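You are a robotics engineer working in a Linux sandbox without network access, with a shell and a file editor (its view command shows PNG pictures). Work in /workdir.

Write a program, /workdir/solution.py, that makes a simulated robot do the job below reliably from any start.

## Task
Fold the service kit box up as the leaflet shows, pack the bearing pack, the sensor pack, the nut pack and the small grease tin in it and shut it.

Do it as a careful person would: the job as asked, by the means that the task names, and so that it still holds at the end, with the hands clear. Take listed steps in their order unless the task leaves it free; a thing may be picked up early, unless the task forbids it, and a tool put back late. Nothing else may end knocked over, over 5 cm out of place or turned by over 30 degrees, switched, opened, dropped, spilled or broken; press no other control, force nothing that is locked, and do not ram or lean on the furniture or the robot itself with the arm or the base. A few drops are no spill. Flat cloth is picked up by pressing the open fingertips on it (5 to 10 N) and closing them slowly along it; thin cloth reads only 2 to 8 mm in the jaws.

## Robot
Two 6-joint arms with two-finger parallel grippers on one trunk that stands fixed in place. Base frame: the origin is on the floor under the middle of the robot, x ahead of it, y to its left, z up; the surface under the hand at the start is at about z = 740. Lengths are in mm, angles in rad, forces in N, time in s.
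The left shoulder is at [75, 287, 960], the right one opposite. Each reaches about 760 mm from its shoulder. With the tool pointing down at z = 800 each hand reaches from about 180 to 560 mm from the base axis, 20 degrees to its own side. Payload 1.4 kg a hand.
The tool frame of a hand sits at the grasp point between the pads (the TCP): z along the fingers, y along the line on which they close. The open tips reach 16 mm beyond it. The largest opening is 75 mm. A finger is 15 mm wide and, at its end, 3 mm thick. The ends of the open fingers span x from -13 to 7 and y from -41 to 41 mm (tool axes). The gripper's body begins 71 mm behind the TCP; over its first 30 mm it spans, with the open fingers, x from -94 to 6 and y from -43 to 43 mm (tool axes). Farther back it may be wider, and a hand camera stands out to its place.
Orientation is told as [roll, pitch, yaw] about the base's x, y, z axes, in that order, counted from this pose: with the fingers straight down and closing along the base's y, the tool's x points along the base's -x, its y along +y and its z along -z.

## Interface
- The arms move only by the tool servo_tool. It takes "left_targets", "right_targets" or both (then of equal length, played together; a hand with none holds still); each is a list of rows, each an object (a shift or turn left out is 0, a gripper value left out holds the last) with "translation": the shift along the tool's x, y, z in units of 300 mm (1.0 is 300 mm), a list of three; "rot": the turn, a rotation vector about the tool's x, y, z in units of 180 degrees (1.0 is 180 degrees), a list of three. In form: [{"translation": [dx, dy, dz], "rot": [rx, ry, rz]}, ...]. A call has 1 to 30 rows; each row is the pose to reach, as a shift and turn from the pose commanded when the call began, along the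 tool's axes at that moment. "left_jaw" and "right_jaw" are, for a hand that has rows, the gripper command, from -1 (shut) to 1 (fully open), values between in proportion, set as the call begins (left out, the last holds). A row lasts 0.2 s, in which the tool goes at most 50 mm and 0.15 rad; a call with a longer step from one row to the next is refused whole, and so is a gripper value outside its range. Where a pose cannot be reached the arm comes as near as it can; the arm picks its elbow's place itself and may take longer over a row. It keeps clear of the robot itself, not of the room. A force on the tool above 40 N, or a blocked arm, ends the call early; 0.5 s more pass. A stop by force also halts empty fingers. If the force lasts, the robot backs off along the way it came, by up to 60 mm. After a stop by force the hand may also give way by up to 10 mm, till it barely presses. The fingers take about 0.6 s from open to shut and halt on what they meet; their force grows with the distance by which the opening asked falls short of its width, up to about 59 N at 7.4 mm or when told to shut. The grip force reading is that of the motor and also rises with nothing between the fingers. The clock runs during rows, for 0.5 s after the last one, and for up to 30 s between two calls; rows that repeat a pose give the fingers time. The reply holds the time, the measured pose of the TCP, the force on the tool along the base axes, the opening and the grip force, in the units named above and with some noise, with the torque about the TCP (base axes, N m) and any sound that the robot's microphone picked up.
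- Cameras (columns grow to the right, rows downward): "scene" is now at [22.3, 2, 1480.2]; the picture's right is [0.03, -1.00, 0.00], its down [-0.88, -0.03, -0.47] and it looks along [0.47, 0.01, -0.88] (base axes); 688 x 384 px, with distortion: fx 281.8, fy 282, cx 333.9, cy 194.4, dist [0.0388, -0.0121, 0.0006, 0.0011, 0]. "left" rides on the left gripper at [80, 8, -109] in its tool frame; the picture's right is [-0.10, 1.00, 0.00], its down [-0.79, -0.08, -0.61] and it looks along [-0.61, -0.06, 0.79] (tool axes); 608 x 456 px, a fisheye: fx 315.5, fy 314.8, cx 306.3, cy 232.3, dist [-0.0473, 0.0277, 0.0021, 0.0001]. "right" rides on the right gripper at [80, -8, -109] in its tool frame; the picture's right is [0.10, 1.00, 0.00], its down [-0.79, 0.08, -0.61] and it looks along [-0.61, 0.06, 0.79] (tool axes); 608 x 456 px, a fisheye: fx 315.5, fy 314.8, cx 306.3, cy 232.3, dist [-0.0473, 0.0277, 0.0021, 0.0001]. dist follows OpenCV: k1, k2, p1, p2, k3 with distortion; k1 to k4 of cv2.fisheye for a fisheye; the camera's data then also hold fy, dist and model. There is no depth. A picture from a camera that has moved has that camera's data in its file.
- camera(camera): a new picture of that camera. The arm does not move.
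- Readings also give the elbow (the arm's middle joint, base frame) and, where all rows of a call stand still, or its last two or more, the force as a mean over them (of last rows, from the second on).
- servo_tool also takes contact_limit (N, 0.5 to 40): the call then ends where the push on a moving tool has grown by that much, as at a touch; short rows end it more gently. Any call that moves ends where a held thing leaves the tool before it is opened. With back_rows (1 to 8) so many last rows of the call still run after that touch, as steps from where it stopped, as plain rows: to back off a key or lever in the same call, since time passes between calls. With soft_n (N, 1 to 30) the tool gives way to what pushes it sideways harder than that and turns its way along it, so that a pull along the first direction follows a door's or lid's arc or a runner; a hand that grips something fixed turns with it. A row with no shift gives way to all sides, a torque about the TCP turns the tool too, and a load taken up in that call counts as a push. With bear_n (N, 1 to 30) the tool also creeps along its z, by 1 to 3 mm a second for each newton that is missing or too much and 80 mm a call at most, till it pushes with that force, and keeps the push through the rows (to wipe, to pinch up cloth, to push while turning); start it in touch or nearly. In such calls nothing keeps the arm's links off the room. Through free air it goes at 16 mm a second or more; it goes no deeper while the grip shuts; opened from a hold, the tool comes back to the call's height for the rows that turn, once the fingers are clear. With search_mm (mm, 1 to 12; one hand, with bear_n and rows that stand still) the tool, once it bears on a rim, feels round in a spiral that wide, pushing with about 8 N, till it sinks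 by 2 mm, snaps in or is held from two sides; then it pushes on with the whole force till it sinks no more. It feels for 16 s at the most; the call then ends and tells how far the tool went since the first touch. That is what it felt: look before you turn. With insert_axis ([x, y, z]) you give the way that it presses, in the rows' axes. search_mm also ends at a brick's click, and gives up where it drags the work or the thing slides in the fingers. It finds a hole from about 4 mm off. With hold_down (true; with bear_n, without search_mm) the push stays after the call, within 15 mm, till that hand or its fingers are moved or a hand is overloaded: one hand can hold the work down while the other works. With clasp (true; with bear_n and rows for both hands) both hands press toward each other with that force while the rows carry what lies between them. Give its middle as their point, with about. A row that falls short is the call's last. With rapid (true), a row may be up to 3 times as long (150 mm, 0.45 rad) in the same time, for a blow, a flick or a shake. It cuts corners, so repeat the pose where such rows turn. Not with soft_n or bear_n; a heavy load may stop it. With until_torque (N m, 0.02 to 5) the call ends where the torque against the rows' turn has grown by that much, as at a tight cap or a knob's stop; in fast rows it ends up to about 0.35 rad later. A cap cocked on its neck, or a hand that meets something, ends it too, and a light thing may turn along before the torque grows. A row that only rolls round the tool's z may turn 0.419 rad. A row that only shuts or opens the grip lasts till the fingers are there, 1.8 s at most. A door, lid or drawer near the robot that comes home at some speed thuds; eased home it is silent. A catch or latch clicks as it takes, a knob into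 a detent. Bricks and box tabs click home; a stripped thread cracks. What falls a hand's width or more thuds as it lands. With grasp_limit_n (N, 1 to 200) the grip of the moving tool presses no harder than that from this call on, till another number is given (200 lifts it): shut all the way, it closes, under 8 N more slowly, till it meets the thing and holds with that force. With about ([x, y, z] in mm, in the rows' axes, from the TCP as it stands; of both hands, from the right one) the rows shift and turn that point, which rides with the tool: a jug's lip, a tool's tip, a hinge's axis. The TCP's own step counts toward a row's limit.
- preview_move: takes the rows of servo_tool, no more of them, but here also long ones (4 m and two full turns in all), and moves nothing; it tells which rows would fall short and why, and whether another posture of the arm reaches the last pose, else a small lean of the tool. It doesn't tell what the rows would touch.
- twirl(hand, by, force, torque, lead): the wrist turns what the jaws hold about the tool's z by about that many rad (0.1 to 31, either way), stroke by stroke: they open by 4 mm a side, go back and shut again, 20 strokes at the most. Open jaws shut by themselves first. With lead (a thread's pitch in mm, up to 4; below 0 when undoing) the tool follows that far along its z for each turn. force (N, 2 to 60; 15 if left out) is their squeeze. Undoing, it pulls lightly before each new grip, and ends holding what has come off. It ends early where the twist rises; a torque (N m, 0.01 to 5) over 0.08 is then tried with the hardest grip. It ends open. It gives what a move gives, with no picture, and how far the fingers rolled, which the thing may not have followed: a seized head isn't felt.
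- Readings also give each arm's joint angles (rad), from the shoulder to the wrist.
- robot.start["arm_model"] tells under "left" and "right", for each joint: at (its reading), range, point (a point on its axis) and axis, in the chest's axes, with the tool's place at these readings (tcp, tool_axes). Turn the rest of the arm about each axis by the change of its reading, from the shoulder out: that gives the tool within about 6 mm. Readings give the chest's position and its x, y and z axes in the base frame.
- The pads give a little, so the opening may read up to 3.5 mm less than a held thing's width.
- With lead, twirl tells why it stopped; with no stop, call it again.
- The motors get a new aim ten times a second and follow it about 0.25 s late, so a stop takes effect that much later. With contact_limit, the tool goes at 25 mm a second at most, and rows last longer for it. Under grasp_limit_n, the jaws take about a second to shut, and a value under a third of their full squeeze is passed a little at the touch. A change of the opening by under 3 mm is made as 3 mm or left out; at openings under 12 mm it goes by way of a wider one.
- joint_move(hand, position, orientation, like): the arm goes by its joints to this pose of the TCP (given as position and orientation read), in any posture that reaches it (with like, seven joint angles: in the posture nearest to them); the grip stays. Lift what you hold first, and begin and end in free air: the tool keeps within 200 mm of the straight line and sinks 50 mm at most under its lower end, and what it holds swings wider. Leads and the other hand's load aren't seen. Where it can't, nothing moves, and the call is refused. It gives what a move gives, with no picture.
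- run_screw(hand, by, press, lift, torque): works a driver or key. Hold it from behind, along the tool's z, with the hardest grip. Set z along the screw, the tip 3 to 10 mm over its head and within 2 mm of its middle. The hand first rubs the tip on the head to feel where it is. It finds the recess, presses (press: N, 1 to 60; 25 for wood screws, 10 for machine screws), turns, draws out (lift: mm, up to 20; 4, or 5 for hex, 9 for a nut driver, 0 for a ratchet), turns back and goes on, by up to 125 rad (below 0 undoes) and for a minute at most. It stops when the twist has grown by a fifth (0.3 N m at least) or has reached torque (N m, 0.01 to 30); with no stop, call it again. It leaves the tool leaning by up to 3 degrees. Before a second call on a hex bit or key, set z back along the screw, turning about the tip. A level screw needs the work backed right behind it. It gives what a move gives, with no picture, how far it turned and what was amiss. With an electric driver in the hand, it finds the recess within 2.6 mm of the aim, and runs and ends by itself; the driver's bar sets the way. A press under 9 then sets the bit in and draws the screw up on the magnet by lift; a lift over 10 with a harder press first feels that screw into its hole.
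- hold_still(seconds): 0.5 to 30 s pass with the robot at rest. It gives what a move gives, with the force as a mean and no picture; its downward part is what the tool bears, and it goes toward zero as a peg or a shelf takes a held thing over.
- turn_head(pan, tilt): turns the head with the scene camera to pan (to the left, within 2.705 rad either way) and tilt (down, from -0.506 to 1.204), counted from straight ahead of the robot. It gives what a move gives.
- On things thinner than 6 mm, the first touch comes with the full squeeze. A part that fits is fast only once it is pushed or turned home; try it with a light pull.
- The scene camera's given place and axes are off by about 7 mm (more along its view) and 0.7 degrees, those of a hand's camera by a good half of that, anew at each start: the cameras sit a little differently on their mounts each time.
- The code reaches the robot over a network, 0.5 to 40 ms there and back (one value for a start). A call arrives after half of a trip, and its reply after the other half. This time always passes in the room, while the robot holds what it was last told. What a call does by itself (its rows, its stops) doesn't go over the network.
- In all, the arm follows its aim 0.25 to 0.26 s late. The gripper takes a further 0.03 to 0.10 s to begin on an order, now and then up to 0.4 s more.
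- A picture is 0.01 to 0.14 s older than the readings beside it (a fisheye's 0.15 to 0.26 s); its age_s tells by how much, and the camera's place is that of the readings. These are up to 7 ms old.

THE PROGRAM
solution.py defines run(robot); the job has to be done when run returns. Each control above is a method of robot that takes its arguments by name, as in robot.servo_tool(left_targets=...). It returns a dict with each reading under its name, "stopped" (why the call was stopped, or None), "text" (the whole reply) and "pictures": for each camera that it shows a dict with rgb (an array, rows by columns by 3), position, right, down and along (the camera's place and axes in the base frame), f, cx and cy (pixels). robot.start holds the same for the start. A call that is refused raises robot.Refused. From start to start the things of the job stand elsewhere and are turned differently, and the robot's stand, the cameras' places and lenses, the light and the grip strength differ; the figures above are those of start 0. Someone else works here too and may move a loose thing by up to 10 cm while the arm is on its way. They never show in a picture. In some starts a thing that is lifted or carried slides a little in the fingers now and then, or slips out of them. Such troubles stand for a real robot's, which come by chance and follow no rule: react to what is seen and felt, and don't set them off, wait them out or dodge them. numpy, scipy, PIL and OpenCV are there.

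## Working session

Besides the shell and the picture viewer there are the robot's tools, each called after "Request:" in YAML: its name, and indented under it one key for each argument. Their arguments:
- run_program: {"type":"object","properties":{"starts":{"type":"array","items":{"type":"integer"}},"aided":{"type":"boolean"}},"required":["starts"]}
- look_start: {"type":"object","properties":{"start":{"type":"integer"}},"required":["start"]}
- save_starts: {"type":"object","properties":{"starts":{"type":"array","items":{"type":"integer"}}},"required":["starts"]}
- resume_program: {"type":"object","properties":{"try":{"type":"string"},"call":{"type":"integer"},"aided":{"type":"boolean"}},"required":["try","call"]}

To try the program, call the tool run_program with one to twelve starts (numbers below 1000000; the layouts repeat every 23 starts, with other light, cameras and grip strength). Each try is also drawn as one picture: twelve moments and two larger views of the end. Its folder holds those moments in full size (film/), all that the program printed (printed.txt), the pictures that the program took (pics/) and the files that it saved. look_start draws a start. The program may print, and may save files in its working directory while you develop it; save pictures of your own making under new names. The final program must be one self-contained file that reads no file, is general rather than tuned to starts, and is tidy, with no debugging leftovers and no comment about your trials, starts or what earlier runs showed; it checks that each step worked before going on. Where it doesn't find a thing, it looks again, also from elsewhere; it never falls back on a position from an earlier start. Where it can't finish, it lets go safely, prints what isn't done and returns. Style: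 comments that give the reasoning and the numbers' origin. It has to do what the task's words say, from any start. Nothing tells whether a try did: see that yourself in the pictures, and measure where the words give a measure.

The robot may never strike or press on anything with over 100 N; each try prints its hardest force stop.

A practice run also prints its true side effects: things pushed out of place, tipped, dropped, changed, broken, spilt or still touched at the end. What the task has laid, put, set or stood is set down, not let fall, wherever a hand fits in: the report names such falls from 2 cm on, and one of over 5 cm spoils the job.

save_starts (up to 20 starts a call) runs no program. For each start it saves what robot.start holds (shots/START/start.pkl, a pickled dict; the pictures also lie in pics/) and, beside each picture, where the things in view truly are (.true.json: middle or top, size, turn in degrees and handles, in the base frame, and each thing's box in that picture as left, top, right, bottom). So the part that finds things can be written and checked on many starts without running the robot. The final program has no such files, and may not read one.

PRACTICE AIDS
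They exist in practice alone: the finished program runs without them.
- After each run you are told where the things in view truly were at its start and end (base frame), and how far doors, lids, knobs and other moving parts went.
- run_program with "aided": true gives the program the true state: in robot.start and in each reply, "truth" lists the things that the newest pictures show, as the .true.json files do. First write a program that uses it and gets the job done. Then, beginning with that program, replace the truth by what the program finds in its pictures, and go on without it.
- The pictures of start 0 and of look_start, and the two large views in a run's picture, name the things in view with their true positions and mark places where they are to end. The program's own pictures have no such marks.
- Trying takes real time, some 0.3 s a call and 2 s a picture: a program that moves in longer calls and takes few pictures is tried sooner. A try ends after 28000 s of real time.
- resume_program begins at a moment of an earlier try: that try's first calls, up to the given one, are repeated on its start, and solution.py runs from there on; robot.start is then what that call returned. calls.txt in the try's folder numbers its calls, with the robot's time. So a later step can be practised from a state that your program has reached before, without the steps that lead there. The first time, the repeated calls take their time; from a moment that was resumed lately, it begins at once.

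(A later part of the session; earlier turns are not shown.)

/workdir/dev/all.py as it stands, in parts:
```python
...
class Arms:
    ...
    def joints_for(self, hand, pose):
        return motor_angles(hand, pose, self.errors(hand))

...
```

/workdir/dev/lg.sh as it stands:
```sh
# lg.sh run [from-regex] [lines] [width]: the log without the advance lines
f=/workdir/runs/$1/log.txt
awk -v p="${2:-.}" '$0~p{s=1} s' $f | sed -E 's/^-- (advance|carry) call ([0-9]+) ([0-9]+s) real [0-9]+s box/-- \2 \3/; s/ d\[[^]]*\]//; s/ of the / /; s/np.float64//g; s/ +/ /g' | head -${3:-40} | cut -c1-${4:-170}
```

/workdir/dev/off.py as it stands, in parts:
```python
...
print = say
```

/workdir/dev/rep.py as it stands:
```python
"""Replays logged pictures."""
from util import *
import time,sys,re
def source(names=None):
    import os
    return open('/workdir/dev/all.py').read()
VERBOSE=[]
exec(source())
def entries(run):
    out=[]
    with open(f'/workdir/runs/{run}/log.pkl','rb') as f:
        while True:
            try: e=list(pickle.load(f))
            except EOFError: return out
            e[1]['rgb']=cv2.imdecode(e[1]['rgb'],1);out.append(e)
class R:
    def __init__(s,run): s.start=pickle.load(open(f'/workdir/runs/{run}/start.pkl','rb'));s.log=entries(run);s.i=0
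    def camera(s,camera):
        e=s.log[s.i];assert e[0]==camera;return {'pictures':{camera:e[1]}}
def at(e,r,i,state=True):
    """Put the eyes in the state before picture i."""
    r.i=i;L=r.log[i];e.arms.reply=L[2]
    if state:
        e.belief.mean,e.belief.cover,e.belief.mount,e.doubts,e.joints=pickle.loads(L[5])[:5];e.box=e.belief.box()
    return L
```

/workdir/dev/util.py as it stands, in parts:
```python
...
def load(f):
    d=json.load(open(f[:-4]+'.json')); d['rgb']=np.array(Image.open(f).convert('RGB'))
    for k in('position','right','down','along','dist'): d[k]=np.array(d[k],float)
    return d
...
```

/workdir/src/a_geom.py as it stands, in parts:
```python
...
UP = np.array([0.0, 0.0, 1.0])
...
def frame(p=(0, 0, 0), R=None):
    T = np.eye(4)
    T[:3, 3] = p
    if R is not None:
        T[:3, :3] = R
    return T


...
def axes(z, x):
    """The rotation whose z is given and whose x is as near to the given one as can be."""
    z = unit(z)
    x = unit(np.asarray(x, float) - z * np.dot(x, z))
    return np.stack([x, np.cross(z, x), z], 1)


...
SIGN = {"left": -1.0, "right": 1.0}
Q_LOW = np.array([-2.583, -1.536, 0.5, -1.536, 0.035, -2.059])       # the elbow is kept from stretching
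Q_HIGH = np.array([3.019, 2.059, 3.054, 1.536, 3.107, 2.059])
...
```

```bash
cd /workdir && cat src/e3_things.py src/e4_eyes.py; cat dev/probe.py dev/mk.sh dev/why.py dev/exp_once.py
```

```text
# ---------------------------------------------------------------- the other things

# Width and length, measured in pictures; then the colour channel that stands out, and how far the hue may be off.
ITEMS = {"bearing pack": (40, 66, 2, 0.3), "sensor pack": (36, 70, 2, 0.17), "nut pack": (40, 56, 0, 0.4),
         "small grease tin": (43, 43, 0, 0.45)}
ITEM_HEIGHT = 18.0
LEAFLET_HEIGHT = 290.0

# A map of all that the arms can reach, in cells of 4 mm.
CELL, MAP_CORNER = 4.0, np.array([100.0, -700.0])
MAP = np.stack(np.mgrid[:225, :400], -1) * CELL + MAP_CORNER


def from_above(picture, image, height=0.0):
    return sample(image, picture.project(np.dstack([MAP, np.full(MAP.shape[:2], TABLE + height)])))


def on_map(image, points):
    cells = ((np.asarray(points)[..., :2] - MAP_CORNER) / CELL).clip(0, np.array(MAP.shape[:2]) - 1.01)
    return sample(image, cells[..., ::-1])


def footprint(box):
    cells = np.zeros(MAP.shape[:2], np.uint8)
    for name in PANELS:
        cv2.fillConvexPoly(cells, np.round((box.corners(name)[:, :2] - MAP_CORNER)[:, ::-1] / CELL).astype(np.int32), 1)
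    return cells


def distance_to(cells):
    return cv2.distanceTransform(1 - cells.astype(np.uint8), cv2.DIST_L2, 5).clip(0, 250) * CELL


def patches(cells):
    """The connected parts of a mask, the largest first."""
    count, labels = cv2.connectedComponents(cells.astype(np.uint8))
    return [labels == i for i in np.argsort(-np.bincount(labels.ravel())) if i][:20]


class Item:
    def __init__(self, name):
        self.name, self.pose, self.packed = name, None, False
        self.width, self.length, self.channel, self.tolerance = ITEMS[name]
        self.round = self.width == self.length

    def rim(self, grown):
        """Points round the top's outline, grown by so many mm."""
        half = np.array([self.width, self.length]) / 2
        if self.round:
            xy = np.array([(cos(a), sin(a)) for a in range(0, 360, 15)]) * (half + grown)
        else:
            xy = np.array([p for s in (1, -1) for t in np.linspace(-0.8, 0.8, 6)
                           for p in ((s * (half[0] + grown), t * half[1]), (t * half[0], s * (half[1] + grown)))])
        return np.column_stack([xy, np.full(len(xy), ITEM_HEIGHT)])

    def turned_like(self, other):
        """Its pose, of all that look alike the one that is turned most like another."""
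        turns = range(0, 360, 2 if self.round else 180)
        return min((self.pose @ frame(R=rz(np.radians(angle))) for angle in turns), key=lambda pose: separation(pose, other)[1])

    def gaps(self, balls):
        p = apply(inverse(self.pose), balls[:, :3])
        beside = (np.linalg.norm(p[:, :2], axis=1) - self.width / 2 if self.round else
                  np.linalg.norm(np.maximum(abs(p[:, :2]) - (self.width / 2, self.length / 2), 0), axis=1))
        return np.hypot(np.maximum(beside, 0), np.maximum(p[:, 2] - ITEM_HEIGHT, 0)) - balls[:, 3]

    def find(self, picture, allowed, height=0.0):
        """Where this item lies in a picture, in the allowed cells of the map and at this height; None if it is not seen well."""
        own = (picture.has_hue(self.name, self.tolerance) & (picture.light > (170 if "sensor" in self.name else 110) - 10 * height)).astype(np.float32)
        above = from_above(picture, own, height + ITEM_HEIGHT)
        blobs = (cv2.GaussianBlur(above, (0, 0), 3) - cv2.GaussianBlur(above, (0, 0), 9)) * allowed
        inside = self.rim(-6)
        # The label covers the middle of a pack.
        inside = inside if self.round else inside[abs(inside[:, 1]) > 16]
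        channel = picture.rgb[..., self.channel].copy()

        def mean_at(image, points, rows):
            placed = np.einsum("rij,nj->rni", [rz(yaw) for yaw in rows[:, 2]], points) + (rows * (1, 1, 0) + (0, 0, TABLE + height))[:, None]
            return sample(image, picture.project(placed)).mean(1)

        def cover(rows):
            return mean_at(own, inside, rows) - mean_at(own, self.rim(6), rows) / 2 - mean_at(own, self.rim(20), rows)

        def contrast(rows):
            return cover(rows) + (mean_at(channel, self.rim(-2), rows) - mean_at(channel, self.rim(2), rows)) / 50

        found = []
        for _ in range(4):
            peak = MAP[np.unravel_index(blobs.argmax(), blobs.shape)]
            if blobs.max() > 0.1:
                found.append(best_of(cover, (*peak, 0), (24, 24, 1.44), (9, 9, 12), 2))
            blobs[np.linalg.norm(MAP - peak, axis=2) < 40] = 0
        found = [entry for entry in found if mean_at(picture.seen, self.rim(0), entry[0][None])[0] > 0.7]
        place, score = max(found, key=lambda entry: entry[1], default=(None, 0))
        return raised(on_table(*best_of(contrast, place, (8, 8, 0.3), (9, 9, 9))[0]), height) if score > 0.55 else None


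# ---------------------------------------------------------------- looking

# Creases that may fold instead of one before them, and the degrees which that one then lacks for each of theirs.
CHAINS = {"lid": ("back", 0.75), "inner": ("front", 0.45)}


class Eyes:
    """What is known of the scene, kept up to date from pictures."""

    def __init__(self, robot):
        self.robot, self.belief = robot, Belief()
        self.arms = Arms(robot, self.errors)
        self.items = {name: Item(name) for name in ITEMS}
        self.to_leaflet = self.from_edge = np.full(MAP.shape[:2], 1000.0)
        self.doubts, self.fixed, self.lost, self.pictures = {}, set(), False, []
        self.table_colours, self.joints = defaultdict(list), {}
        for camera, data in robot.start["pictures"].items():
            picture = Picture(camera, data, self.table_colours[camera])
            if camera in HANDS:
                self.belief.mount[camera] = camera_mount(picture, read_pose(robot.start, camera), self.arms.opening(camera))
                self.joints[camera] = self.arms.joints(camera)
        self.box = self.belief.box()

    def errors(self, hand):
        return self.belief.mean[ERRORS[hand]]

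    @contextmanager
    def without(self, *items):
        """For planning: these items are no obstacles, as they are the ones to be moved."""
        poses = [item.pose for item in items]
        for item in items:
            item.pose = None
        yield
        for item, pose in zip(items, poses):
            item.pose = pose

    def other_gaps(self, balls):
        gaps = np.hypot(on_map(self.to_leaflet, balls), np.maximum(balls[:, 2] - TABLE - LEAFLET_HEIGHT, 0)) - balls[:, 3] - 8
        low = balls[:, 2] - balls[:, 3] < TABLE + ITEM_HEIGHT + 25
        for item in self.items.values() if low.any() else ():
            if item.pose is not None:
                gaps[low] = np.minimum(gaps[low], item.gaps(balls[low]))
        return gaps

    def picture(self, camera):
        picture = Picture(camera, self.robot.camera(camera=camera)["pictures"][camera], self.table_colours[camera])
        slots = ERRORS[camera]
        if camera in HANDS:
            # What the arm's model misses changes with the posture: the tool's nudge may wander as the arm moves.
            picture.joints = self.arms.joints(camera)
            self.belief.loosen(slice(slots.stop - 6, slots.stop), 0.3 + min(np.linalg.norm(picture.joints - self.joints[camera]), 1) * 0.7)
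            self.joints[camera] = picture.joints
        else:
            self.belief.loosen(slots, 0.1)
        picture.pose = self.belief.camera(picture, self.belief.mean)
        for hand in HANDS:
            picture.hide(arm_balls(hand, self.arms.joints(hand), self.arms.opening(hand), self.arms.pose(hand)))
        return picture

    def survey(self):
        """Find the flat blank, the table and the leaflet from above; False if the blank is not seen."""
        picture = self.picture("scene")
        blank = patches(from_above(picture, picture.card, CARD) > 0.5)
        if not blank:
            return False
        # The blank's area has its middle 51 mm from the floor's.
        middle = MAP[blank[0]].mean(0)
        tries, fits = [], []
        for yaw in np.radians(np.arange(0, 360, 30)):
            place = np.append(middle - rz(yaw)[:2, 1] * 51, 200 * yaw)
            shift, score = locate(self.box.but(base=on_table(*place[:2], yaw)), [picture], (30, 30, 52), (7, 7, 7))
            tries.append((score, place + shift))
        # Turned end for end the blank covers nearly the same area: its outline decides.
        for _, place in sorted(tries, key=lambda entry: -entry[0])[:4]:
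            belief = self.belief.copy()
            belief.assume(PLACE, place, (8, 8, 8))
            found = belief.align(picture, {})[1]
            fits.append((found.mean() if len(found) > 60 else 0, belief))
        share, belief = max(fits, key=lambda entry: entry[0])
        if share < 0.85:
            return False
        self.belief, picture.pose = belief, belief.camera(picture, belief.mean)
        self.box = self.belief.box()
        return self.map_table(picture)

    def map_table(self, picture):
        green = from_above(picture, picture.has_hue("table", 0.25) & (picture.light > 70)) > 0.5
        top = np.zeros(MAP.shape[:2], np.uint8)
        parts = [part for part in patches(green) if part.sum() > 500]
        if not parts:
            return False
        cv2.fillConvexPoly(top, cv2.convexHull(np.argwhere(np.any(parts, 0))[:, ::-1].astype(np.int32)), 1)
        self.from_edge = distance_to(1 - top) - distance_to(top)
        # Whatever else is large on the table is taken to stand upright on all the table that it hides.
        other = (top > 0) & ~green & (distance_to(footprint(self.box)) > 12) & (from_above(picture, picture.seen) > 0.5)
        other = cv2.morphologyEx(other.astype(np.uint8), cv2.MORPH_OPEN, cv2.getStructuringElement(cv2.MORPH_ELLIPSE, (21, 21)))
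        self.to_leaflet = distance_to(other) - 10
        self.find_items(picture, self.items.values())
        return True

    def find_items(self, picture, items, within=np.inf):
        """Note where the picture shows these items, within so many mm of where they were; gives those seen."""
        seen, base = [], inverse(self.box.base)
        inside = (abs(MAP @ base[:2, :2].T + base[:2, 3]) < (85, 68)).all(2) & (self.box.angles["front"] > 80)
        for item in items:
            allowed = (self.from_edge > -10) & (self.to_leaflet > 0)
            if item.pose is not None:
                allowed &= np.linalg.norm(MAP - item.pose[:2, 3], axis=2) < within
            for cells, height in ((allowed & ~inside, 0), (allowed & inside, CARD)):
                pose = item.find(picture, cells, height) if cells.any() and item not in seen else None
                if pose is not None:
                    item.pose, item.packed = pose, on_map(inside, pose[None, :2, 3])[0] > 0.5
                    seen.append(item)
        return seen

    def expect(self, angles, base=None):
        """The box has been touched: it may have shifted, and these creases are now at about (angle, spread).

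        With a spread over 5 the angle is in doubt and has to be searched for; 0 tells that a crease is locked for good.
        """
        self.pictures = []
        self.belief.loosen(ANGLES, [2 * (self.box.angles[name] > 6 and name not in self.fixed) for name in CREASES])          # what lies flat stays flat
        if base is not None:
            self.belief.assume(PLACE, (*base[:2, 3], 200 * np.arctan2(base[1, 0], base[0, 0])), 7)
        self.belief.loosen(PLACE, (3, 3, 5))
        for name, (angle, spread) in angles.items():
            self.belief.assume([ANGLES.start + CREASES.index(name)], angle, np.clip(spread, 1, 4))
            self.doubts.pop(name, None)
            if spread > 5:
                self.doubts[name] = angle, spread
            elif not spread:
                self.fixed.add(name)
        self.box = self.belief.box()

    def agrees(self, picture, belief, more_doubts=()):
        """Adopt the belief, fitted to the picture, if the outline is mostly there; None if too little of it is in view.

        A panel whose outline is missing while the rest fits has its crease put in doubt.
        """
        doubts = {**self.doubts, **dict(more_doubts)}
        for _ in range(2):
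            fitted = belief.copy()
            panels, found = fitted.align(picture, doubts)
            self.last = panels, found  # DEV
            missing = [name for i, name in enumerate(CREASES, 1)
                       if name not in self.fixed and np.sum(panels == i) >= 8 and found[panels == i].mean() < 0.3]
            if not missing or found.mean() < 0.45:
                break
            doubts.update({name: (self.box.angles[name], 15) for name in missing})
        if len(found) >= 15 and found.mean() > 0.65:
            self.belief, self.box, self.doubts = fitted, fitted.box(), doubts
            return True
        picture.pose = self.belief.camera(picture, self.belief.mean)
        return None if len(found) < 15 else False

    def glance(self, camera):
        """Take a picture as the camera stands, and learn from it."""
        picture = self.picture(camera)
        self.belief.loosen(PLACE, 0.5)
        before = self.belief.copy()
        verdict = self.agrees(picture, before)
        if verdict is False:
            moved = before.copy()
            moved.assume(PLACE, moved.mean[PLACE] + locate(self.box, [picture], (112, 112, 120), (17, 17, 9))[0], (5, 5, 8))
            # The head sees enough of the box to find it even when all its loose panels have swung elsewhere.
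            loose = {name: (angle, 20) for name, angle in self.box.angles.items() if angle > 6 and name not in self.fixed}
            for belief, doubts in [(moved, {})] + [(before, loose), (moved, loose)] * (camera == "scene" and self.lost):
                if self.agrees(picture, belief, doubts):
                    verdict, before, self.pictures = True, belief, []
                    break
        self.lost = self.lost if verdict is None else not verdict
        if verdict is not False:
            self.pictures = self.pictures[-6:] + [picture]
        if verdict is not False and self.doubts:
            for name in [name for name in CREASES if name in self.doubts]:
                self.read_angle(name, before)
            if verdict:
                self.agrees(picture, before)
        return picture

    def read_angle(self, name, also):
        """Try all angles of a crease on the last pictures; the doubt ends when two or more leave only one."""
        guess, spread = self.doubts[name]
        angles = np.arange(max(guess - 4 * spread, -40 if "ear" in name else -4), min(guess + 4 * spread, 115), 3.0)          # no crease keeps more
        first, lack = CHAINS.get(name, (name, 0))
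        tries = np.array([(angle, share * (self.box.angles[name] - angle)) for share in {0, lack} for angle in angles])
        tries = tries[self.box.angles[first] + tries[:, 1] > -4 - 40 * (first == name)]

        def folds(angle, change):
            return {first: self.box.angles[first] + change, name: angle}

        shapes = [self.box.but(folds(*row)) for row in tries]
        cost = np.log1p((((tries - (guess, 0)) / (spread, 10)) ** 2).sum(1))
        for picture in self.pictures:
            picture.pose = self.belief.camera(picture, self.belief.mean)
            cost += misfit(self.box, first, shapes, picture) / 0.4
        odds = np.exp(cost.min() - cost)
        near = abs(tries - tries[cost.argmin()]).max(1) < 7
        for crease, angle in folds(*odds[near] @ tries[near] / odds[near].sum()).items():
            for belief in (self.belief, also):
                belief.assume([ANGLES.start + CREASES.index(crease)], angle, 3)
        self.box = self.belief.box()
        if odds[near].sum() > 0.97 * odds.sum() and len(self.pictures) > 1:
            del self.doubts[name]


import pickle, time
np.set_printoptions(precision=1, suppress=True, linewidth=190)
NAMES = {"left side": "side-", "right side": "side+", "left front ear": "front ear-", "right front ear": "front ear+", "left back ear": "back ear-",
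         "right back ear": "back ear+", "front wall": "front", "wall top": "top", "inner wall": "inner", "back wall": "back", "lid": "lid", "lid flap": "flap",
         "left lid wing": "wing-", "right lid wing": "wing+"}
SHORT = {n: "".join(w[0] for w in n.rstrip("+-").split()) + n[len(n.rstrip("+-")):] for n in CREASES}
SHORT["flap"] = "fl"; VERBOSE = []; LOG = []; TRUTH = {}; FRESH = {}


say = print
def print(*a):
    with open("log.txt", "a") as f: say(*a, file=f)


class Spy:
    """Passes calls on, keeps the truth of aided runs and logs pictures."""
    def __init__(self, robot):
        self.robot, self.start, self.Refused, self.n, self.last = robot, robot.start, robot.Refused, 0, robot.start
        self.keep(robot.start)
        pickle.dump(dict(robot.start), open("start.pkl", "wb")); self.t0 = time.time()
    def keep(self, r):
        for t in r.get("truth", []): TRUTH[NAMES.get(t["name"].replace("service kit box ", ""), t["name"])] = t
        FRESH.clear(); FRESH.update({NAMES.get(t["name"].replace("service kit box ", ""), t["name"]): t for t in r.get("truth", [])})
        if "left_position" in r: self.last = r
    def __getattr__(self, name):
        def call(**k):
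            r = getattr(self.robot, name)(**k); self.n += 1; self.keep(r); return r
        return call


def true_box():
    t = TRUTH.get("service kit box")
    return t and np.array([*t["centre"][:2], t["yaw"]])


_picture = Eyes.picture
def picture(self, camera):
    before = pickle.dumps((self.belief.mean, self.belief.cover, self.belief.mount, self.doubts, self.joints, len(self.pictures)))
    p = _picture(self, camera); self.count = getattr(self, "count", 0) + 1
    data = dict(p.data, rgb=cv2.imencode(".png", p.data["rgb"])[1])
    with open("log.pkl", "ab") as f: pickle.dump((camera, data, {k: v for k, v in self.arms.reply.items() if k != "pictures"}, dict(TRUTH), set(FRESH), before), f)
    return p
Eyes.picture = picture
_glance = Eyes.glance
def glance(self, camera):
    doubts = list(self.doubts); T0 = inverse(self.box.base) @ self.arms.pose(camera) if camera in HANDS else None
    p = _glance(self, camera); f = self.last[1]; m = self.belief.mean[PLACE]; t = true_box()
    o = f"  #{self.count} {camera[0]} {self.arms.reply['time_s']:.0f}s {f.sum()}/{len(f)}{' LOST' * self.lost}"
    if T0 is not None: o += f" d{(inverse(self.box.base) @ self.arms.pose(camera) - T0)[:3, 3]}"
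    if t is not None: o += f" e[{m[0] - t[0]:.0f} {m[1] - t[1]:.0f} {(np.degrees(m[2] / 200) - t[2] + 180) % 360 - 180:.0f}]"
    o += "".join(f" {SHORT[n]}={self.box.angles[n]:.0f}{'?' * (n in self.doubts)}" + (f"({FRESH[n]['now']:.0f})" if n in FRESH else "") for n in CREASES
                 if n in doubts or n in self.doubts or (n in FRESH and abs(FRESH[n]["now"] - self.box.angles[n]) > 6))
    LOG.append(o)
    if self.lost or re.search(r"=", o): print(o)
    return p
Eyes.glance = glance
def note(self, tag, hand=None):
    o = f"{tag} {self.arms.reply['time_s']:.0f}s call {self.robot.n} " + " ".join(f"{SHORT[n]}={FRESH[n]['now']:.0f}" for n in CREASES if n in FRESH and abs(FRESH[n]["now"] - self.box.angles[n]) > 4)
    if hand:
        B = inverse(self.box.base);k = self.arms.key[hand];r = self.arms.reply
        o += f" | {hand[0]} {apply(B @ self.arms.pose(hand), k.point)} want {apply(B @ k.pose, k.point)} F {turn(B, r[hand + '_contact_force'])} w {r[hand + '_opening']} {r[hand + '_gripper_force']}"
    print(o)
Eyes.note = note


def snapshot(job):
    e, a = job.eyes, job.arms
    state = dict(belief=(e.belief.mean, e.belief.cover, e.belief.mount), maps=(e.to_leaflet.astype(np.float16), e.from_edge.astype(np.float16)), tc=e.table_colours, joints=e.joints,
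                 items={n: (i.pose, i.packed) for n, i in e.items.items()}, arms=(a.command, a.goal, a.play, a.trim, a.jaw, a.clicks, {k: v for k, v in a.reply.items() if k != "pictures"}),
                 grip=job.space.grip, locked=job.locked, n=job.robot.n, truth=dict(TRUTH))
    with open(f"state_{job.robot.n}.pkl", "wb") as f: pickle.dump(state, f)


def restore(robot, state):
    job = Job.__new__(Job); e = job.eyes = Eyes.__new__(Eyes); a = job.arms = e.arms = Arms.__new__(Arms)
    job.robot = e.robot = a.robot = robot; e.belief = Belief(); e.belief.mean, e.belief.cover, e.belief.mount = state["belief"]; e.box = e.belief.box()
    e.to_leaflet, e.from_edge = (m.astype(np.float32) for m in state["maps"]); e.table_colours, e.joints = {k: v if isinstance(v, list) else [v] for k, v in state["tc"].items()}, state["joints"]
    e.items = {name: Item(name) for name in ITEMS}; e.doubts, e.lost, e.pictures = {}, False, []; e.fixed = set()
    if state['locked']: e.expect(LOCKED)
    for n, i in e.items.items(): i.pose, i.packed = state["items"][n]
    a.command, a.goal, a.play, a.trim, a.jaw, a.clicks, a.reply = state["arms"]; a.errors, a.carrying = e.errors, False
    a.key = {h: Key(a.pose(h)) for h in HANDS}
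    job.space = Space(a, e); job.space.grip = state["grip"]; job.surveyed, job.locked, job.attempts = True, state["locked"], Counter(); robot.n = state["n"]; TRUTH.update(state["truth"])
    return job


def wrap(name):
    plain = getattr(Job, name)
    def method(self, *a):
        snapshot(self)
        if name == "advance" and any(STOP_AT and re.search(STOP_AT, str(w)) for w in a[0]): raise Defeat("stop here")
        print(f"-- {name} call {self.robot.n} {self.arms.reply['time_s']:.0f}s real {time.time() - self.robot.t0:.0f}s box {self.eyes.belief.mean[PLACE] * (1, 1, 0.2865)}")
        return plain(self, *a)
    setattr(Job, name, method)
wrap("advance"); wrap("carry"); wrap("rake")
STATE = None; STOP_AT = None


def run(robot):
    import base64, zlib, traceback
    robot = Spy(robot)
    job = restore(robot, pickle.loads(zlib.decompress(base64.b64decode(STATE)))) if STATE else Job(robot)
    try:
        job.run(); say("DONE")
    except Exception as x:
        say("FAILED", repr(x), "" if isinstance(x, Defeat) else traceback.format_exc()[-900:])
    open("glances.txt", "w").write("\n".join(LOG))
    say(f"end call {robot.n} {job.arms.reply['time_s']:.0f}s real {time.time() - robot.t0:.0f}s cpu {time.process_time():.0f}s")
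# mk.sh [run call] : builds solution.py, with the state of that run at that call for resuming
cd /workdir; cat src/a_*.py src/b_*.py src/c_*.py src/d_*.py src/e[1-4]_*.py src/f_fold.py src/f2_carry.py src/g_job.py > dev/all.py; cat dev/all.py dev/probe.py dev/exp.py > solution.py
if [ -n "$1" ]; then python3 -c "
import base64,zlib
print('STATE =',base64.b64encode(zlib.compress(open('runs/$1/state_$2.pkl','rb').read())))" >> solution.py; fi
python3 -m pyflakes solution.py 2>/dev/null | head
from off import *
def why(j,hand,steps,other=None):
    s=j.space;worst=(99,);wc=(99,)
    for i,st in enumerate(steps):
        q,aim,room=s.postures(hand,st.key)
        r=[np.minimum(q-Q_LOW,Q_HIGH-q),np.minimum(aim-Q_LOW,Q_HIGH-aim)+.04,.5-abs(aim-q)]
        k=np.unravel_index(np.argmin(r),(3,6))
        if 100*room-4<worst[0]: worst=(100*room-4,i,'qag'[k[0]]+str(k[1]+1))
        if room<0: continue
        c=s.clearance(hand,q,st.key.pose,st.opening,st.box,st.touching,other);ca=self_clearance(arm_balls(hand,aim,st.opening),other);cs=self_clearance(arm_balls(hand,q,st.opening),other)
        og=j.eyes.other_gaps(arm_balls(hand,q,st.opening,st.key.pose))
        if min(c,ca)<wc[0]: wc=(min(c,ca),i,'aim' if ca<c else 'self' if cs==c else 'other '+part(og.argmin()) if og.min()-8<=c+0.1 else 'box')
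    return f'reach {worst[0]:.0f}@{worst[1:]} clear {wc[0]:.0f}@{wc[1:]}'
def show(j,w,box=None,hands=HANDS,n=8):
    box=box or j.eyes.box
    for hand in hands:
        for c,a in sorted(w.options(j.eyes,box),key=lambda o:o[0])[:n]:
            print(hand[0],f'{c:.0f}',[round(float(x)) if np.isscalar(x) and not isinstance(x,str) else x if isinstance(x,str) else x[:,2].round(1).tolist() for x in a],why(j,hand,w.plan(box,*a)))
if __name__=='__main__':
    j=load(sys.argv[1],int(sys.argv[2]))
    print(j.eyes.belief.mean[PLACE]*(1,1,.2865),{n:(None if i.pose is None else i.pose[:2,3].round()) for n,i in j.eyes.items.items()})
    show(j,eval(sys.argv[3]),None,sys.argv[4].split(','),int(sys.argv[5]))
VERBOSE += [1, 1]
def note(self, tag, hand=None):
    B = inverse(self.box.base);k = self.arms.key[hand];r = self.arms.reply
    print(tag, hand[0], " ".join(f"{SHORT[n]}={FRESH[n]['now']:.0f}" for n in WATCH if n in FRESH), apply(B @ self.arms.pose(hand), k.point), apply(B @ k.pose, k.point), turn(B, k.force), turn(B, r[hand + '_contact_force']), r[hand + '_opening'])
Eyes.note = note
def once(self):
    self.advance(self.folds_left())
Job.run = once
WATCH = ["wing-", "lid"]
```

```bash
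cd /workdir && ls runs | tail -20; cat dev/off.py; sh dev/lg.sh 087_start39 "carry|pack|FAIL|: it" 60 | cut -c1-170 | tail -50
```

```text
083_start32
083_start33
083_start34
084_start30
085_start30
086_start27
087_start27
087_start35
087_start36
087_start37
087_start38
087_start39
087_start40
087_start41
087_start42
087_start43
087_start44
087_start45
088_start36
089_start36
"""Offline job from a snapshot."""
import pickle,time,sys
exec(open('/workdir/dev/all.py').read()+open('/workdir/dev/probe.py').read())
class Rb: n=0;t0=0
def load(run,call): return restore(Rb(),pickle.load(open(f'/workdir/runs/{run}/state_{call}.pkl','rb')))
def part(i):
    n=2*len(FINGER);H=len(hand_balls('left',0))
    return 'finger' if i<n else 'body' if i<n+24 else 'motor' if i<n+28 else 'stalk' if i<H-1 else 'camera' if i<H else 'wrist' if i<H+5 else 'forearm' if i<H+15 else 'upper'
def nearest(A,B):
    d=np.linalg.norm(A[:,None,:3]-B[:,:3],axis=2)-A[:,3,None]-B[:,3];i,j=np.unravel_index(d.argmin(),d.shape);return f'{d.min():.0f} {part(i)}/{part(j)}'
print = say
grasp 608s call 251 | r [ 38.1 -247.7 1.7] want [ 38.6 -248.4 2. ] F [-0.4 -0.8 0.8] w 35.3 11.5
-- 261 621s [423.4 208.9 -11.6]
== carry bearing pack: right z [ 0. -0.5 -0.9] [506.7 -8.4] -> [ 560. -260. 740.] call 261
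grasp 636s call 269 | r [ 130.2 -196.4 5. ] want [ 129.4 -196.4 5. ] F [-0.4 0.1 4.1] w 40.0 11.1
== drag box: left 45 ['side-', 0, -1, 0, 1] None call 279
-- 288 668s [404.6 69.3 25.9]
== twist front ear-: right 29 [150, -1, 12, 80] (50, 170) call 288
held 714s call 306 s-=79 fe-=150 | r [-74. -34. 25.4] want [-74.3 -36.3 26.4] F [ 0.5 0.9 -0.9] w 2.2 32.6
 #47 l 724s 106/109 e[2 -2 -0] fe-=83?(88)
 #48 r 724s 100/114 e[2 -2 -0] fe-=86?(88)
 #49 s 724s 122/123 e[2 -2 -0] fe-=87(88)
-- 314 724s [404.2 70.4 25.8]
== drag box: left 45 ['side-', 0, -1, 0, 1] None call 314
-- 330 753s [404.5 52.1 -12.1]
== twist front ear+: right 12 [142, 1, 0, 89] (0, 102) call 330
held 797s call 348 s+=88 fe+=142 | r [ 61.4 -32.6 22.2] want [ 61.3 -34.1 23.5] F [-0.2 0.5 -1.2] w 2.2 33.9
 #54 l 806s 103/107 e[2 -1 0] fe+=78?(82)
 #55 r 806s 93/99 e[2 -1 -0] fe+=82(82)
-- 355 806s [404.5 51.9 -12.1]
== sweep front: right 38 [0, [0.1, 0.2, -1.0]] (0, 35) call 355
 #58 l 864s 69/70 e[3 -0 0] f=60?(50) i=16?(18)
 #59 r 864s 51/51 e[3 0 -0] f=50(50) i=16?(18)
 #60 s 864s 134/140 e[2 0 0] i=17(18)
-- 387 864s [404.2 53. -11.9]
== roll inner wall: right 24 [30, -1] (0, 102) call 387
roll 893s call 404 f=91 t=8 i=88 fe+=92 fe-=93 | r [-30.4 -45. 53.6] want [-30. -41.4 54.7] F [ 0. -1. 12.2] w 48.6 2.6
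roll 896s call 406 f=91 t=12 i=101 fe+=91 fe-=92 | r [-31.7 -48.4 45.4] want [-30. -44.6 43.4] F [ 1.2 -2.7 19. ] w 36.4 4.1
roll 898s call 407 f=90 t=13 i=114 fe+=90 | r [-30.6 -51.5 42.3] want [-30. -50.7 33.6] F [ 1.3 -2.5 20.5] w 23.8 19.9
roll 900s call 408 f=90 t=23 i=117 fe+=90 | r [-29.5 -56.9 38.5] want [-30. -58.7 25.9] F [ 1.1 -2.1 17.8] w 18.7 40.6
roll 901s call 409 f=90 t=33 i=119 fe+=91 | r [-29.2 -63.4 36.9] want [-30. -69.2 21.9] F [ 1.3 -2.9 19.5] w 15.8 44.3
heard click, click
seat 25 910s call 412 f=90 t=82 i=99 fe+=90 s-=89 | r [ 75. -71. 56.7] want [ 79.1 -73.2 54.1] F [ 0.1 3.1 26.8] w 10.1 3.5
-- 419 923s [404. 55. -12.1]
== pinch flap: left 42 [0, 1, 0, 38] None call 419
held 962s call 436 fl=41 | l [ -1.6 266.6 -2. ] want [ -0. 265.4 1.8] F [ 0.8 1.6 26.8] w 39.6 10.5
 #66 l 966s 31/31 e[1 1 -0] fl=21?(20)
 #67 s 966s 82/82 e[2 0 -0] fl=21(20)
-- 440 966s [403.7 53.2 -12. ]
== pinch wing+: left 28 [0, 1, 0, 38] None call 440
excess 0
held 1006s call 457 w+=42 | l [ 74.9 196.9 -6.8] want [ 82. 199. 1.9] F [ 3.6 0.6 21.4] w 39.2 12.5
 #69 l 1011s 40/42 e[1 -1 0] w+=20?(21)
 #70 s 1011s 79/80 e[2 -0 0] w+=20(21)
-- 461 1011s [402.6 52.5 -11.5]
== pinch wing-: left 25 [0, 1, 0, 33] None call 461
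excess 2
held 1064s call 479 w-=5 | l [-70.8 201.1 -10.4] want [-82. 199. 1.9] F [ 0.8 0.2 20.1] w 0.0 18.9
 #72 l 1068s 37/38 e[-1 -1 0] w-=8?(7)
 #73 s 1068s 79/81 e[1 -0 0] w-=8(7)
-- 483 1068s [405.5 52.6 -12.7]
```

```bash
cd /workdir && grep -n -B6 -A6 "out of the right" runs/087_start43/log.txt | head -60 | cut -c1-190
```

```text
64-  #49 r 636s 59/64 d[0.  0.5 1.3] e[-2 5 1] i=22(14)
65-held 663s call 324 i=14 s-=90 fe-=149 | r [-70.3 -35.6  23.6] want [-70.6 -36.3  23.4] F [0.8 0.6 0.2] w 2.1 50.4
66-  #50 l 673s 120/124 d[-2.  -0.8 -0.1] e[0 7 1] i=22(14) fe-=91?(86)
67-  #51 r 673s 124/134 d[ 3.2  0.8 -0.5] e[-0 6 1] i=22(14) fe-=90(86)
68--- advance call 331 673s real 669s box [405.7  70.9  25.9]
69-== drag of the box: left 45 ['side-', 0, -1, 0, 1] None call 331
70:drag of the box: a pose is out of the right arm's reach
71-  #52 l 678s 154/154 d[ 0.2  0.4 -0.8] e[-0 6 1] i=22(14)
72-== drag of the box: left 45 ['side-', 0, -1, 0, 1] None call 334
73:drag of the box: a pose is out of the right arm's reach
74-  #53 l 681s 151/151 d[ 0.3 -0.   0.1] e[-1 6 1] i=22(14)
75-== drag of the box: left 45 ['side-', 0, -1, 0, 1] None call 337
76:drag of the box: a pose is out of the right arm's reach
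77-  #54 l 684s 150/151 d[ 0.1  0.1 -0. ] e[-1 6 1] i=22(14)
78-== drag of the box: left 45 ['side-', 0, -1, 0, 1] None call 340
79:drag of the box: a pose is out of the right arm's reach
80-  #55 l 686s 148/151 d[-1.4  0.4 -0.6] e[-0 5 1] i=21(14)
81--- advance call 343 686s real 684s box [405.5  70.5  25.7]
82-== drag of the box: left 45 ['side-', 0, -1, 0, 1] None call 343
83:drag of the box: a pose is out of the right arm's reach
84-  #56 l 692s 153/157 d[ 0.9 -0.3  0.3] e[-1 6 1] i=22(14)
85-== drag of the box: left 45 ['side-', 0, -1, 0, 1] None call 346
86:drag of the box: a pose is out of the right arm's reach
87-  #57 l 692s 153/156 d[0.1 0.1 0. ] e[-1 6 1] i=22(14)
88-== drag of the box: left 45 ['side-', 0, -1, 0, 1] None call 348
89:drag of the box: a pose is out of the right arm's reach
90-  #58 l 693s 152/156 d[ 0.   0.1 -0. ] e[-1 5 1] i=22(14)
91-== drag of the box: left 45 ['side-', 0, -1, 0, 1] None call 350
92:drag of the box: a pose is out of the right arm's reach
93-  #59 l 694s 152/156 d[0.  0.1 0. ] e[-1 5 1] i=22(14)
94--- advance call 352 694s real 695s box [405.4  70.5  25.8]
95-== drag of the box: left 45 ['side-', 0, -1, 0, 1] None call 352
96:drag of the box: a pose is out of the right arm's reach
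97-  #60 l 698s 152/156 d[ 0.1  0.  -0. ] e[-1 5 1] i=22(14)
98-== drag of the box: left 45 ['side-', 0, -1, 0, 1] None call 354
99:drag of the box: a pose is out of the right arm's reach
100-  #61 l 699s 154/157 d[ 0.  0. -0.] e[-1 5 1] i=22(14)
101-== drag of the box: left 45 ['side-', 0, -1, 0, 1] None call 356
102:drag of the box: a pose is out of the right arm's reach
103-  #62 l 700s 155/157 d[ 0.  0. -0.] e[-1 5 1] i=22(14)
104-== drag of the box: left 45 ['side-', 0, -1, 0, 1] None call 358
105-  #63 l 708s 80/80 d[-0.9  0.1  0.3] e[-0 6 1] i=22(14)
106-  #64 l 727s 92/92 d[1.  4.1 0. ] e[-1 4 0] i=21(14)
107--- advance call 374 727s real 728s box [403.8  17.2  -9.8]
108-== twist of the front ear+: right 20 [150, 1, -12, 89] (-50, 102) call 374
```

```bash
cd /workdir && sed -n '/^def solve/,/^def hand_balls/p' src/a_geom.py | head -130; cat > dev/_t.py <<'E'
from why import *
j=load('087_start43',343)
pose=frame((300, -470 * SIGN['right'], 1000), axes(-UP, (-1, 0.6 * SIGN['right'], 0)))
print(j.arms.joints_for('right',pose), j.arms.goal['right'], Q_LOW, Q_HIGH)
pose=frame((300, -470 * SIGN['left'], 1000), axes(-UP, (-1, 0.6 * SIGN['left'], 0)))
print(j.arms.joints_for('left',pose))
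E
cd dev && python3 _t.py
```

```text
def solve(hand, T):
    """Joint angles for a tool pose, and the room left to the nearest limit (below 0: out of reach)."""
    s = SIGN[hand]
    R = T[:3, :3]
    w = T[:3, 3] - 166.4 * R[:, 2] - 44 * R[:, 0] - shoulder(hand)
    pan = np.arctan2(w[1], w[0])
    M = rz(-pan) @ R @ TOOL.T
    swing = np.arcsin(np.clip(M[1, 0], -1, 1))
    pitch = np.arctan2(-M[2, 0], M[0, 0])
    roll = np.arctan2(-M[1, 2], M[1, 1])
    r, z = np.hypot(w[0], w[1]) - 20 - 73.9 * np.cos(pitch), w[2] + 73.9 * np.sin(pitch)
    forearm, span = np.hypot(245, 60), np.hypot(r, z)
    bend = np.arccos(np.clip((span ** 2 - 264 ** 2 - forearm ** 2) / (2 * 264 * forearm), -1, 1))
    lift = np.arctan2(r, z) - np.arctan2(forearm * np.sin(bend), 264 + forearm * np.cos(bend))
    elbow = bend + np.arctan2(60, 245)
    wrist = (pitch - lift - elbow + 1.5 * np.pi) % (2 * np.pi) - np.pi
    q = np.array([s * pan, lift, elbow, wrist, np.pi / 2 - s * swing, s * roll])
    return q, joint_room(q) - max(span - 264 - forearm, 0) / 100


def joint_axes(hand, L):
    s = SIGN[hand]
    return np.array([s * L[0][:3, 2], L[1][:3, 1], L[2][:3, 1], L[3][:3, 1], -s * L[4][:3, 2], s * L[5][:3, 0]])


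def joint_torques(hand, q, force, point):
    """Torques (N m) with which the joints exert this force at a point of the tool."""
    L = links(hand, q)
    arms = apply(L[6], point) - np.array([T[:3, 3] for T in L[:6]])
    return np.cross(joint_axes(hand, L), arms) @ force / 1000


def gravity_torques(hand, q):
    """Rough torques of the arm's own weight; only their pattern matters, their scale is fitted."""
    L = links(hand, q)
    A = joint_axes(hand, L)
    torques, moment, total = np.zeros(6), np.zeros(3), 0.0
    for j, centre, mass in ((5, (70, 0, 0), 0.9), (4, (0, 0, 0), 0.0), (3, (40, 0, 0), 0.5),
                            (2, (120, 0, 50), 1.0), (1, (0, 0, 130), 1.2)):
        moment = moment + mass * apply(L[j], centre)
        total += mass
        lever = moment - total * L[j][:3, 3]
        torques[j] = 9.81e-3 * (A[j, 1] * lever[0] - A[j, 0] * lever[1])
    return torques


def nudge(x):
    """A small motion: mm, and turns as mm at a lever of 200 mm."""
    return frame(x[:3], rotation(np.asarray(x[3:6]) / 200))


def bending(hand, q, errors):
    """What the joints truly add to the motors' angles: offsets, and sag under the arm's weight."""
    return (errors[:6] + gravity_torques(hand, q) * errors[6:12]) / 100


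def misplacement(hand, errors):
    S = frame(shoulder(hand))
    return S @ nudge(errors[12:18]) @ inverse(S)


def true_pose(hand, q, errors):
    """Where the tool is when the motors read q."""
    return misplacement(hand, errors) @ forward(hand, q + bending(hand, q, errors)) @ nudge(errors[18:24])


def motor_angles(hand, pose, errors):
    """Motor angles that truly bring the tool to this pose, and the room to their limits."""
    bent, room = solve(hand, inverse(misplacement(hand, errors)) @ pose @ inverse(nudge(errors[18:24])))
    if room < -0.1:
        return bent, room
    q = bent - bending(hand, bent - bending(hand, bent, errors), errors)
    return q, min(room + 0.1, joint_room(q))


def read_pose(reply, hand):
    return frame(reply[hand + "_position"], Rotation.from_euler("xyz", reply[hand + "_orientation"]).as_matrix() @ DOWN)


# ---------------------------------------------------------------- the arms' bulk, as balls (x, y, z, radius)

def string(a, b, radius, count):
    return [(*p, radius) for p in np.linspace(a, b, count)]


def finger_balls():
    """One finger with its pad at y = 0: a wedge, measured in the hand cameras' pictures."""
    balls = []
    for z, thick, back in ((14.5, 3, -6), (7, 4, -12), (0, 5.3, -18), (-8, 7, -23), (-16, 9, -29), (-28, 14.5, -37),
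                           (-42, 20, -47), (-56, 25, -66)):
        r = thick / 2
        balls += string((6 - r, r, z), (back + r, r, z), r, 3 if z > 5 else 4)
    return np.array(balls)


FINGER = finger_balls()
WRIST = np.array(string((0, -12, 0), (0, 12, 0), 33, 2) + string((20, 0, 30), (74, 0, 58), 31, 3))
FOREARM = np.array(string((0, 0, 0), (50, 0, 55), 42, 3) + string((80, 0, 60), (235, 0, 60), 33, 7))
UPPER_ARM = np.array(string((0, 0, 40), (0, 0, 240), 42, 6))
_hand_balls = {}


def hand_balls(hand, opening):
(array([-0.6,  0.3,  1.3,  1.5,  1.6, -0. ]), np.float64(-7.50681567185385e-05)) [0.6 0.9 1.1 1.2 1.6 0.3] [-2.6 -1.5  0.5 -1.5  0.  -2.1] [3.  2.1 3.1 1.5 3.1 2.1]
(array([-0.6,  0.3,  1.5,  1.4,  1.5, -0. ]), np.float64(0.13529156059789216))
```

```bash
cd /workdir && grep -E "^== (carry|rake|drag)|: it|^-- carry" runs/087_start39/log.txt | cut -c1-170 | tail -42 | head -30; ls runs/087_start39/ | head -80 | tr '\n' ' '; ls runs/087_start39/film
```

```text
-- carry call 695 1578s real 2098s box [407.2  25.4   9.6]
== carry nut pack: right z [ 0.  0. -1.] [ 397.3 -220.9] -> [363.1  52.4 743. ] call 695
-- carry call 714 1609s real 2128s box [407.2  25.8   9.4]
== carry bearing pack: right z [ 0.  -0.3 -1. ] [ 556.4 -260.9] -> [440.1  65.7 743. ] call 714
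-- carry call 733 1639s real 2156s box [393.5  77.2  23.2]
-- carry call 733 1639s real 2157s box [393.5  77.2  23.2]
== rake small grease tin: right 27 [[-0.34, 0.94, -0.0], [0.77, 0.27, -0.57]] [707.3 -69.8] by [-0.9 -0.3  0. ] over 15 call 733
-- carry call 742 1657s real 2170s box [393.5  77.2  23.2]
== carry small grease tin: right z [ 0.   0.7 -0.7] [672.7 -80. ] -> [417.9 119.3 743. ] call 742
-- carry call 761 1687s real 2199s box [392.6  77.5  23.4]
== drag of the box: right 37 ['side-', 40, 1, 0, 1] None call 761
-- carry call 776 1708s real 2222s box [403.6 -39.7  -9.7]
== drag of the box: left 42 ['side-', -40, -1, 0, 1] None call 776
-- carry call 791 1733s real 2245s box [402.6 -38.8 -10.1]
-- carry call 791 1733s real 2245s box [402.6 -38.8 -10.1]
== carry sensor pack: right z [ 0.  0. -1.] [ 478.  -201.1] -> [ 440. -220.  740.] call 791
-- carry call 809 1759s real 2267s box [402.4 -37.5 -10.1]
-- carry call 809 1759s real 2267s box [402.4 -37.5 -10.1]
== carry sensor pack: right z [ 0.  0. -1.] [ 436.9 -220. ] -> [ 440. -260.  740.] call 809
-- carry call 827 1783s real 2289s box [402.2 -37.6 -10.2]
-- carry call 827 1783s real 2289s box [402.2 -37.6 -10.2]
== carry sensor pack: right z [ 0.  0. -1.] [ 437.1 -259.6] -> [ 400. -240.  740.] call 827
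-- carry call 846 1812s real 2314s box [402.2 -37.6 -10.2]
-- carry call 846 1812s real 2314s box [402.2 -37.6 -10.2]
== carry sensor pack: right z [ 0.  0. -1.] [ 396.  -238.9] -> [ 360. -220.  740.] call 846
-- carry call 865 1840s real 2336s box [402.1 -38.2 -10.3]
-- carry call 865 1840s real 2336s box [402.1 -38.2 -10.3]
== carry sensor pack: right z [ 0.  0. -1.] [ 356.  -222.4] -> [ 400. -220.  740.] call 865
-- carry call 883 1862s real 2357s box [401.7 -37.3 -10.1]
-- carry call 883 1862s real 2357s box [401.7 -37.3 -10.1]
calls.txt film film.png glances.txt log.pkl log.txt pics printed.txt solution.py start.pkl state_109.pkl state_145.pkl state_15.pkl state_167.pkl state_193.pkl state_215.pkl state_227.pkl state_245.pkl state_261.pkl state_288.pkl state_314.pkl state_330.pkl state_355.pkl state_36.pkl state_387.pkl state_419.pkl state_440.pkl state_461.pkl state_483.pkl state_504.pkl state_539.pkl state_55.pkl state_572.pkl state_589.pkl state_625.pkl state_655.pkl state_670.pkl state_695.pkl state_714.pkl state_73.pkl state_733.pkl state_742.pkl state_761.pkl state_776.pkl state_791.pkl state_809.pkl state_827.pkl state_846.pkl state_865.pkl state_883.pkl state_901.pkl state_919.pkl state_937.pkl state_955.pkl 00_0s.png
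01_43s.png
02_105s.png
03_208s.png
04_332s.png
05_554s.png
06_805s.png
07_962s.png
08_1068s.png
09_1347s.png
10_1657s.png
11_1953s.png
```

```bash
cd /workdir && awk '/^-- carry call 695/,/^-- carry call 776/' runs/087_start39/log.txt | cut -c1-170; awk '$1>=714 && $1<=733' runs/087_start39/calls.txt | cut -c1-200; cat runs/087_start39/printed.txt | tail -5; grep -E "#1(2[5-9]|3[0-9]|4[0-5]) " runs/087_start39/glances.txt
```

```text
-- carry call 695 1578s real 2098s box [407.2  25.4   9.6]
== carry nut pack: right z [ 0.  0. -1.] [ 397.3 -220.9] -> [363.1  52.4 743. ] call 695
  #101 r 1584s 0/0 d[0. 0. 0.] e[3 -2 1] fl=60(70)
grasp 1594s call 703 fl=70 | r [ -46.1 -241.4    2.1] want [ -50.5 -242.4    2. ] F [-1.4 -0.3  4.2] w 39.2 12.9
  #102 r 1598s 140/145 d[ 1.1 -1.1  1.5] e[3 -2 1] fl=61(70)
-- carry call 714 1609s real 2128s box [407.2  25.8   9.4]
== carry bearing pack: right z [ 0.  -0.3 -1. ] [ 556.4 -260.9] -> [440.1  65.7 743. ] call 714
grasp 1623s call 722 fl=70 | r [ 110.5 -307.3    4.1] want [ 105.4 -307.6    3.6] F [-1.2  1.1  2.9] w 40.0 12.6
  #105 r 1628s 17/61 LOST d[0. 0. 0.] e[16 -52 -15]
-- carry call 733 1639s real 2156s box [393.5  77.2  23.2]
-- carry call 733 1639s real 2157s box [393.5  77.2  23.2]
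-- rake call 733 1639s real 2157s box [393.5  77.2  23.2]
== rake small grease tin: right 27 [[-0.34, 0.94, -0.0], [0.77, 0.27, -0.57]] [707.3 -69.8] by [-0.9 -0.3  0. ] over 15 call 733
-- carry call 742 1657s real 2170s box [393.5  77.2  23.2]
== carry small grease tin: right z [ 0.   0.7 -0.7] [672.7 -80. ] -> [417.9 119.3 743. ] call 742
grasp 1671s call 750 fl=70 | r [ 205.2 -258.4    4.9] want [ 204.9 -257.1    6.2] F [-1.9 -0.1  1.7] w 41.8 10.9
  #110 r 1677s 53/55 d[ 2.3 -2.9 -0.3] e[1 0 0] fl=64(70)
  #111 r 1687s 56/60 d[-2.  -0.1 -0.2] e[2 1 0] fl=63(70)
-- carry call 761 1687s real 2199s box [392.6  77.5  23.4]
== drag of the box: right 37 ['side-', 40, 1, 0, 1] None call 761
  #112 r 1690s 94/95 d[ 0.2  0.2 -0. ] e[2 0 0] fl=64(70)
-- carry call 776 1708s real 2222s box [403.6 -39.7  -9.7]
714 1608.9 s camera
715 1612.7 s servo_tool
716 1612.7 s camera
717 1614.2 s servo_tool
718 1616.3 s servo_tool
719 1617.2 s servo_tool
720 1618.1 s servo_tool
721 1619.0 s servo_tool
722 1622.8 s servo_tool
723 1628.1 s servo_tool
724 1628.1 s camera
725 1629.2 s servo_tool
726 1630.2 s servo_tool
727 1631.1 s servo_tool
728 1632.0 s servo_tool
729 1633.7 s servo_tool
730 1634.8 s servo_tool
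731 1636.1 s servo_tool
732 1638.7 s servo_tool
733 1638.7 s camera
FAILED Defeat('the carrying of the sensor pack has not worked') 
end call 955 1953s real 2437s cpu 365s
  #125 r 1862s 22/23 d[ 0.7 -1.1  0.1] e[1 1 -0]
  #126 r 1864s 21/21 d[ 0.3  0.1 -0. ] e[1 1 -0]
  #127 r 1885s 16/16 d[-0.  -0.   0.2] e[1 1 -0]
  #128 r 1886s 13/16 d[-0.   0.   0.1] e[1 1 -0]
  #129 r 1908s 12/13 d[0. 0. 0.] e[1 1 -0]
  #130 r 1909s 8/9 d[0. 0. 0.] e[1 1 -0]
  #131 r 1930s 26/26 d[-0.2  0.1  0. ] e[1 1 -0]
  #132 r 1932s 24/25 d[-0.1  0.2  0.1] e[1 0 -0]
  #133 r 1953s 22/23 d[ 0.1 -0.4  0. ] e[1 1 -0]
```

View /workdir/runs/087_start39/film/11_1953s.png

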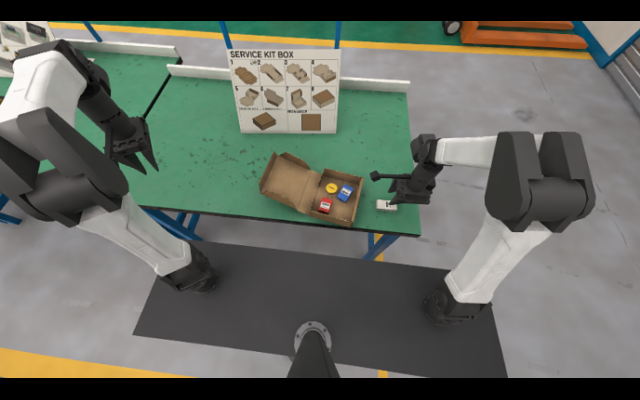

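```bash
cd /workdir/dev && cat v6.py | head -30; python3 v6.py 087_start39:103,104,105,106
```

```text
"""v6.py run n1,n2..: replay glances (numbers as printed) and draw them."""
from rep import *
def draw(p,box,col,im):
    for n in PANELS:
        c=box.corners(n);pts=np.vstack([np.linspace(a,b,8) for a,b in zip(c,np.roll(c,-1,0))])
        cv2.polylines(im,[np.clip(p.project(pts)*16,-3e4,3e4).astype(np.int32)],True,col,1,cv2.LINE_AA,4)
if __name__=='__main__':
  ims=[]
  for spec in sys.argv[1:]:
    run,ns=spec.split(':');r=R(run);e=Eyes(r)
    for n in map(int,ns.split(',')):
        L=at(e,r,n-1);e.pictures=[];d=dict(e.doubts);p=e.glance(L[0]);im=p.data['rgb'].copy()
        im[p.seen==0]//=2;draw(p,e.box,(255,255,0),im)
        print(n,L[0],d,{k:round(e.box.angles[k]) for k in d},e.doubts,e.last[1].sum(),len(e.last[1]))
        if d and hasattr(e,'curve') and not e.lost: print(dict(zip(e.curve[0][::3].round().astype(int).tolist(),(e.curve[1]-e.curve[1].min())[::3].round().astype(int).tolist())))
        cv2.putText(im,f'{run} #{n}',(5,20),0,.6,(255,255,255),2);ims.append(im)
  montage(ims,2,'../pics/m.png')
103 right {} {} {} 161 166
104 right {} {} {} 12 18
105 right {} {} {} 17 61
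106 right {} {} {} 88 89
```

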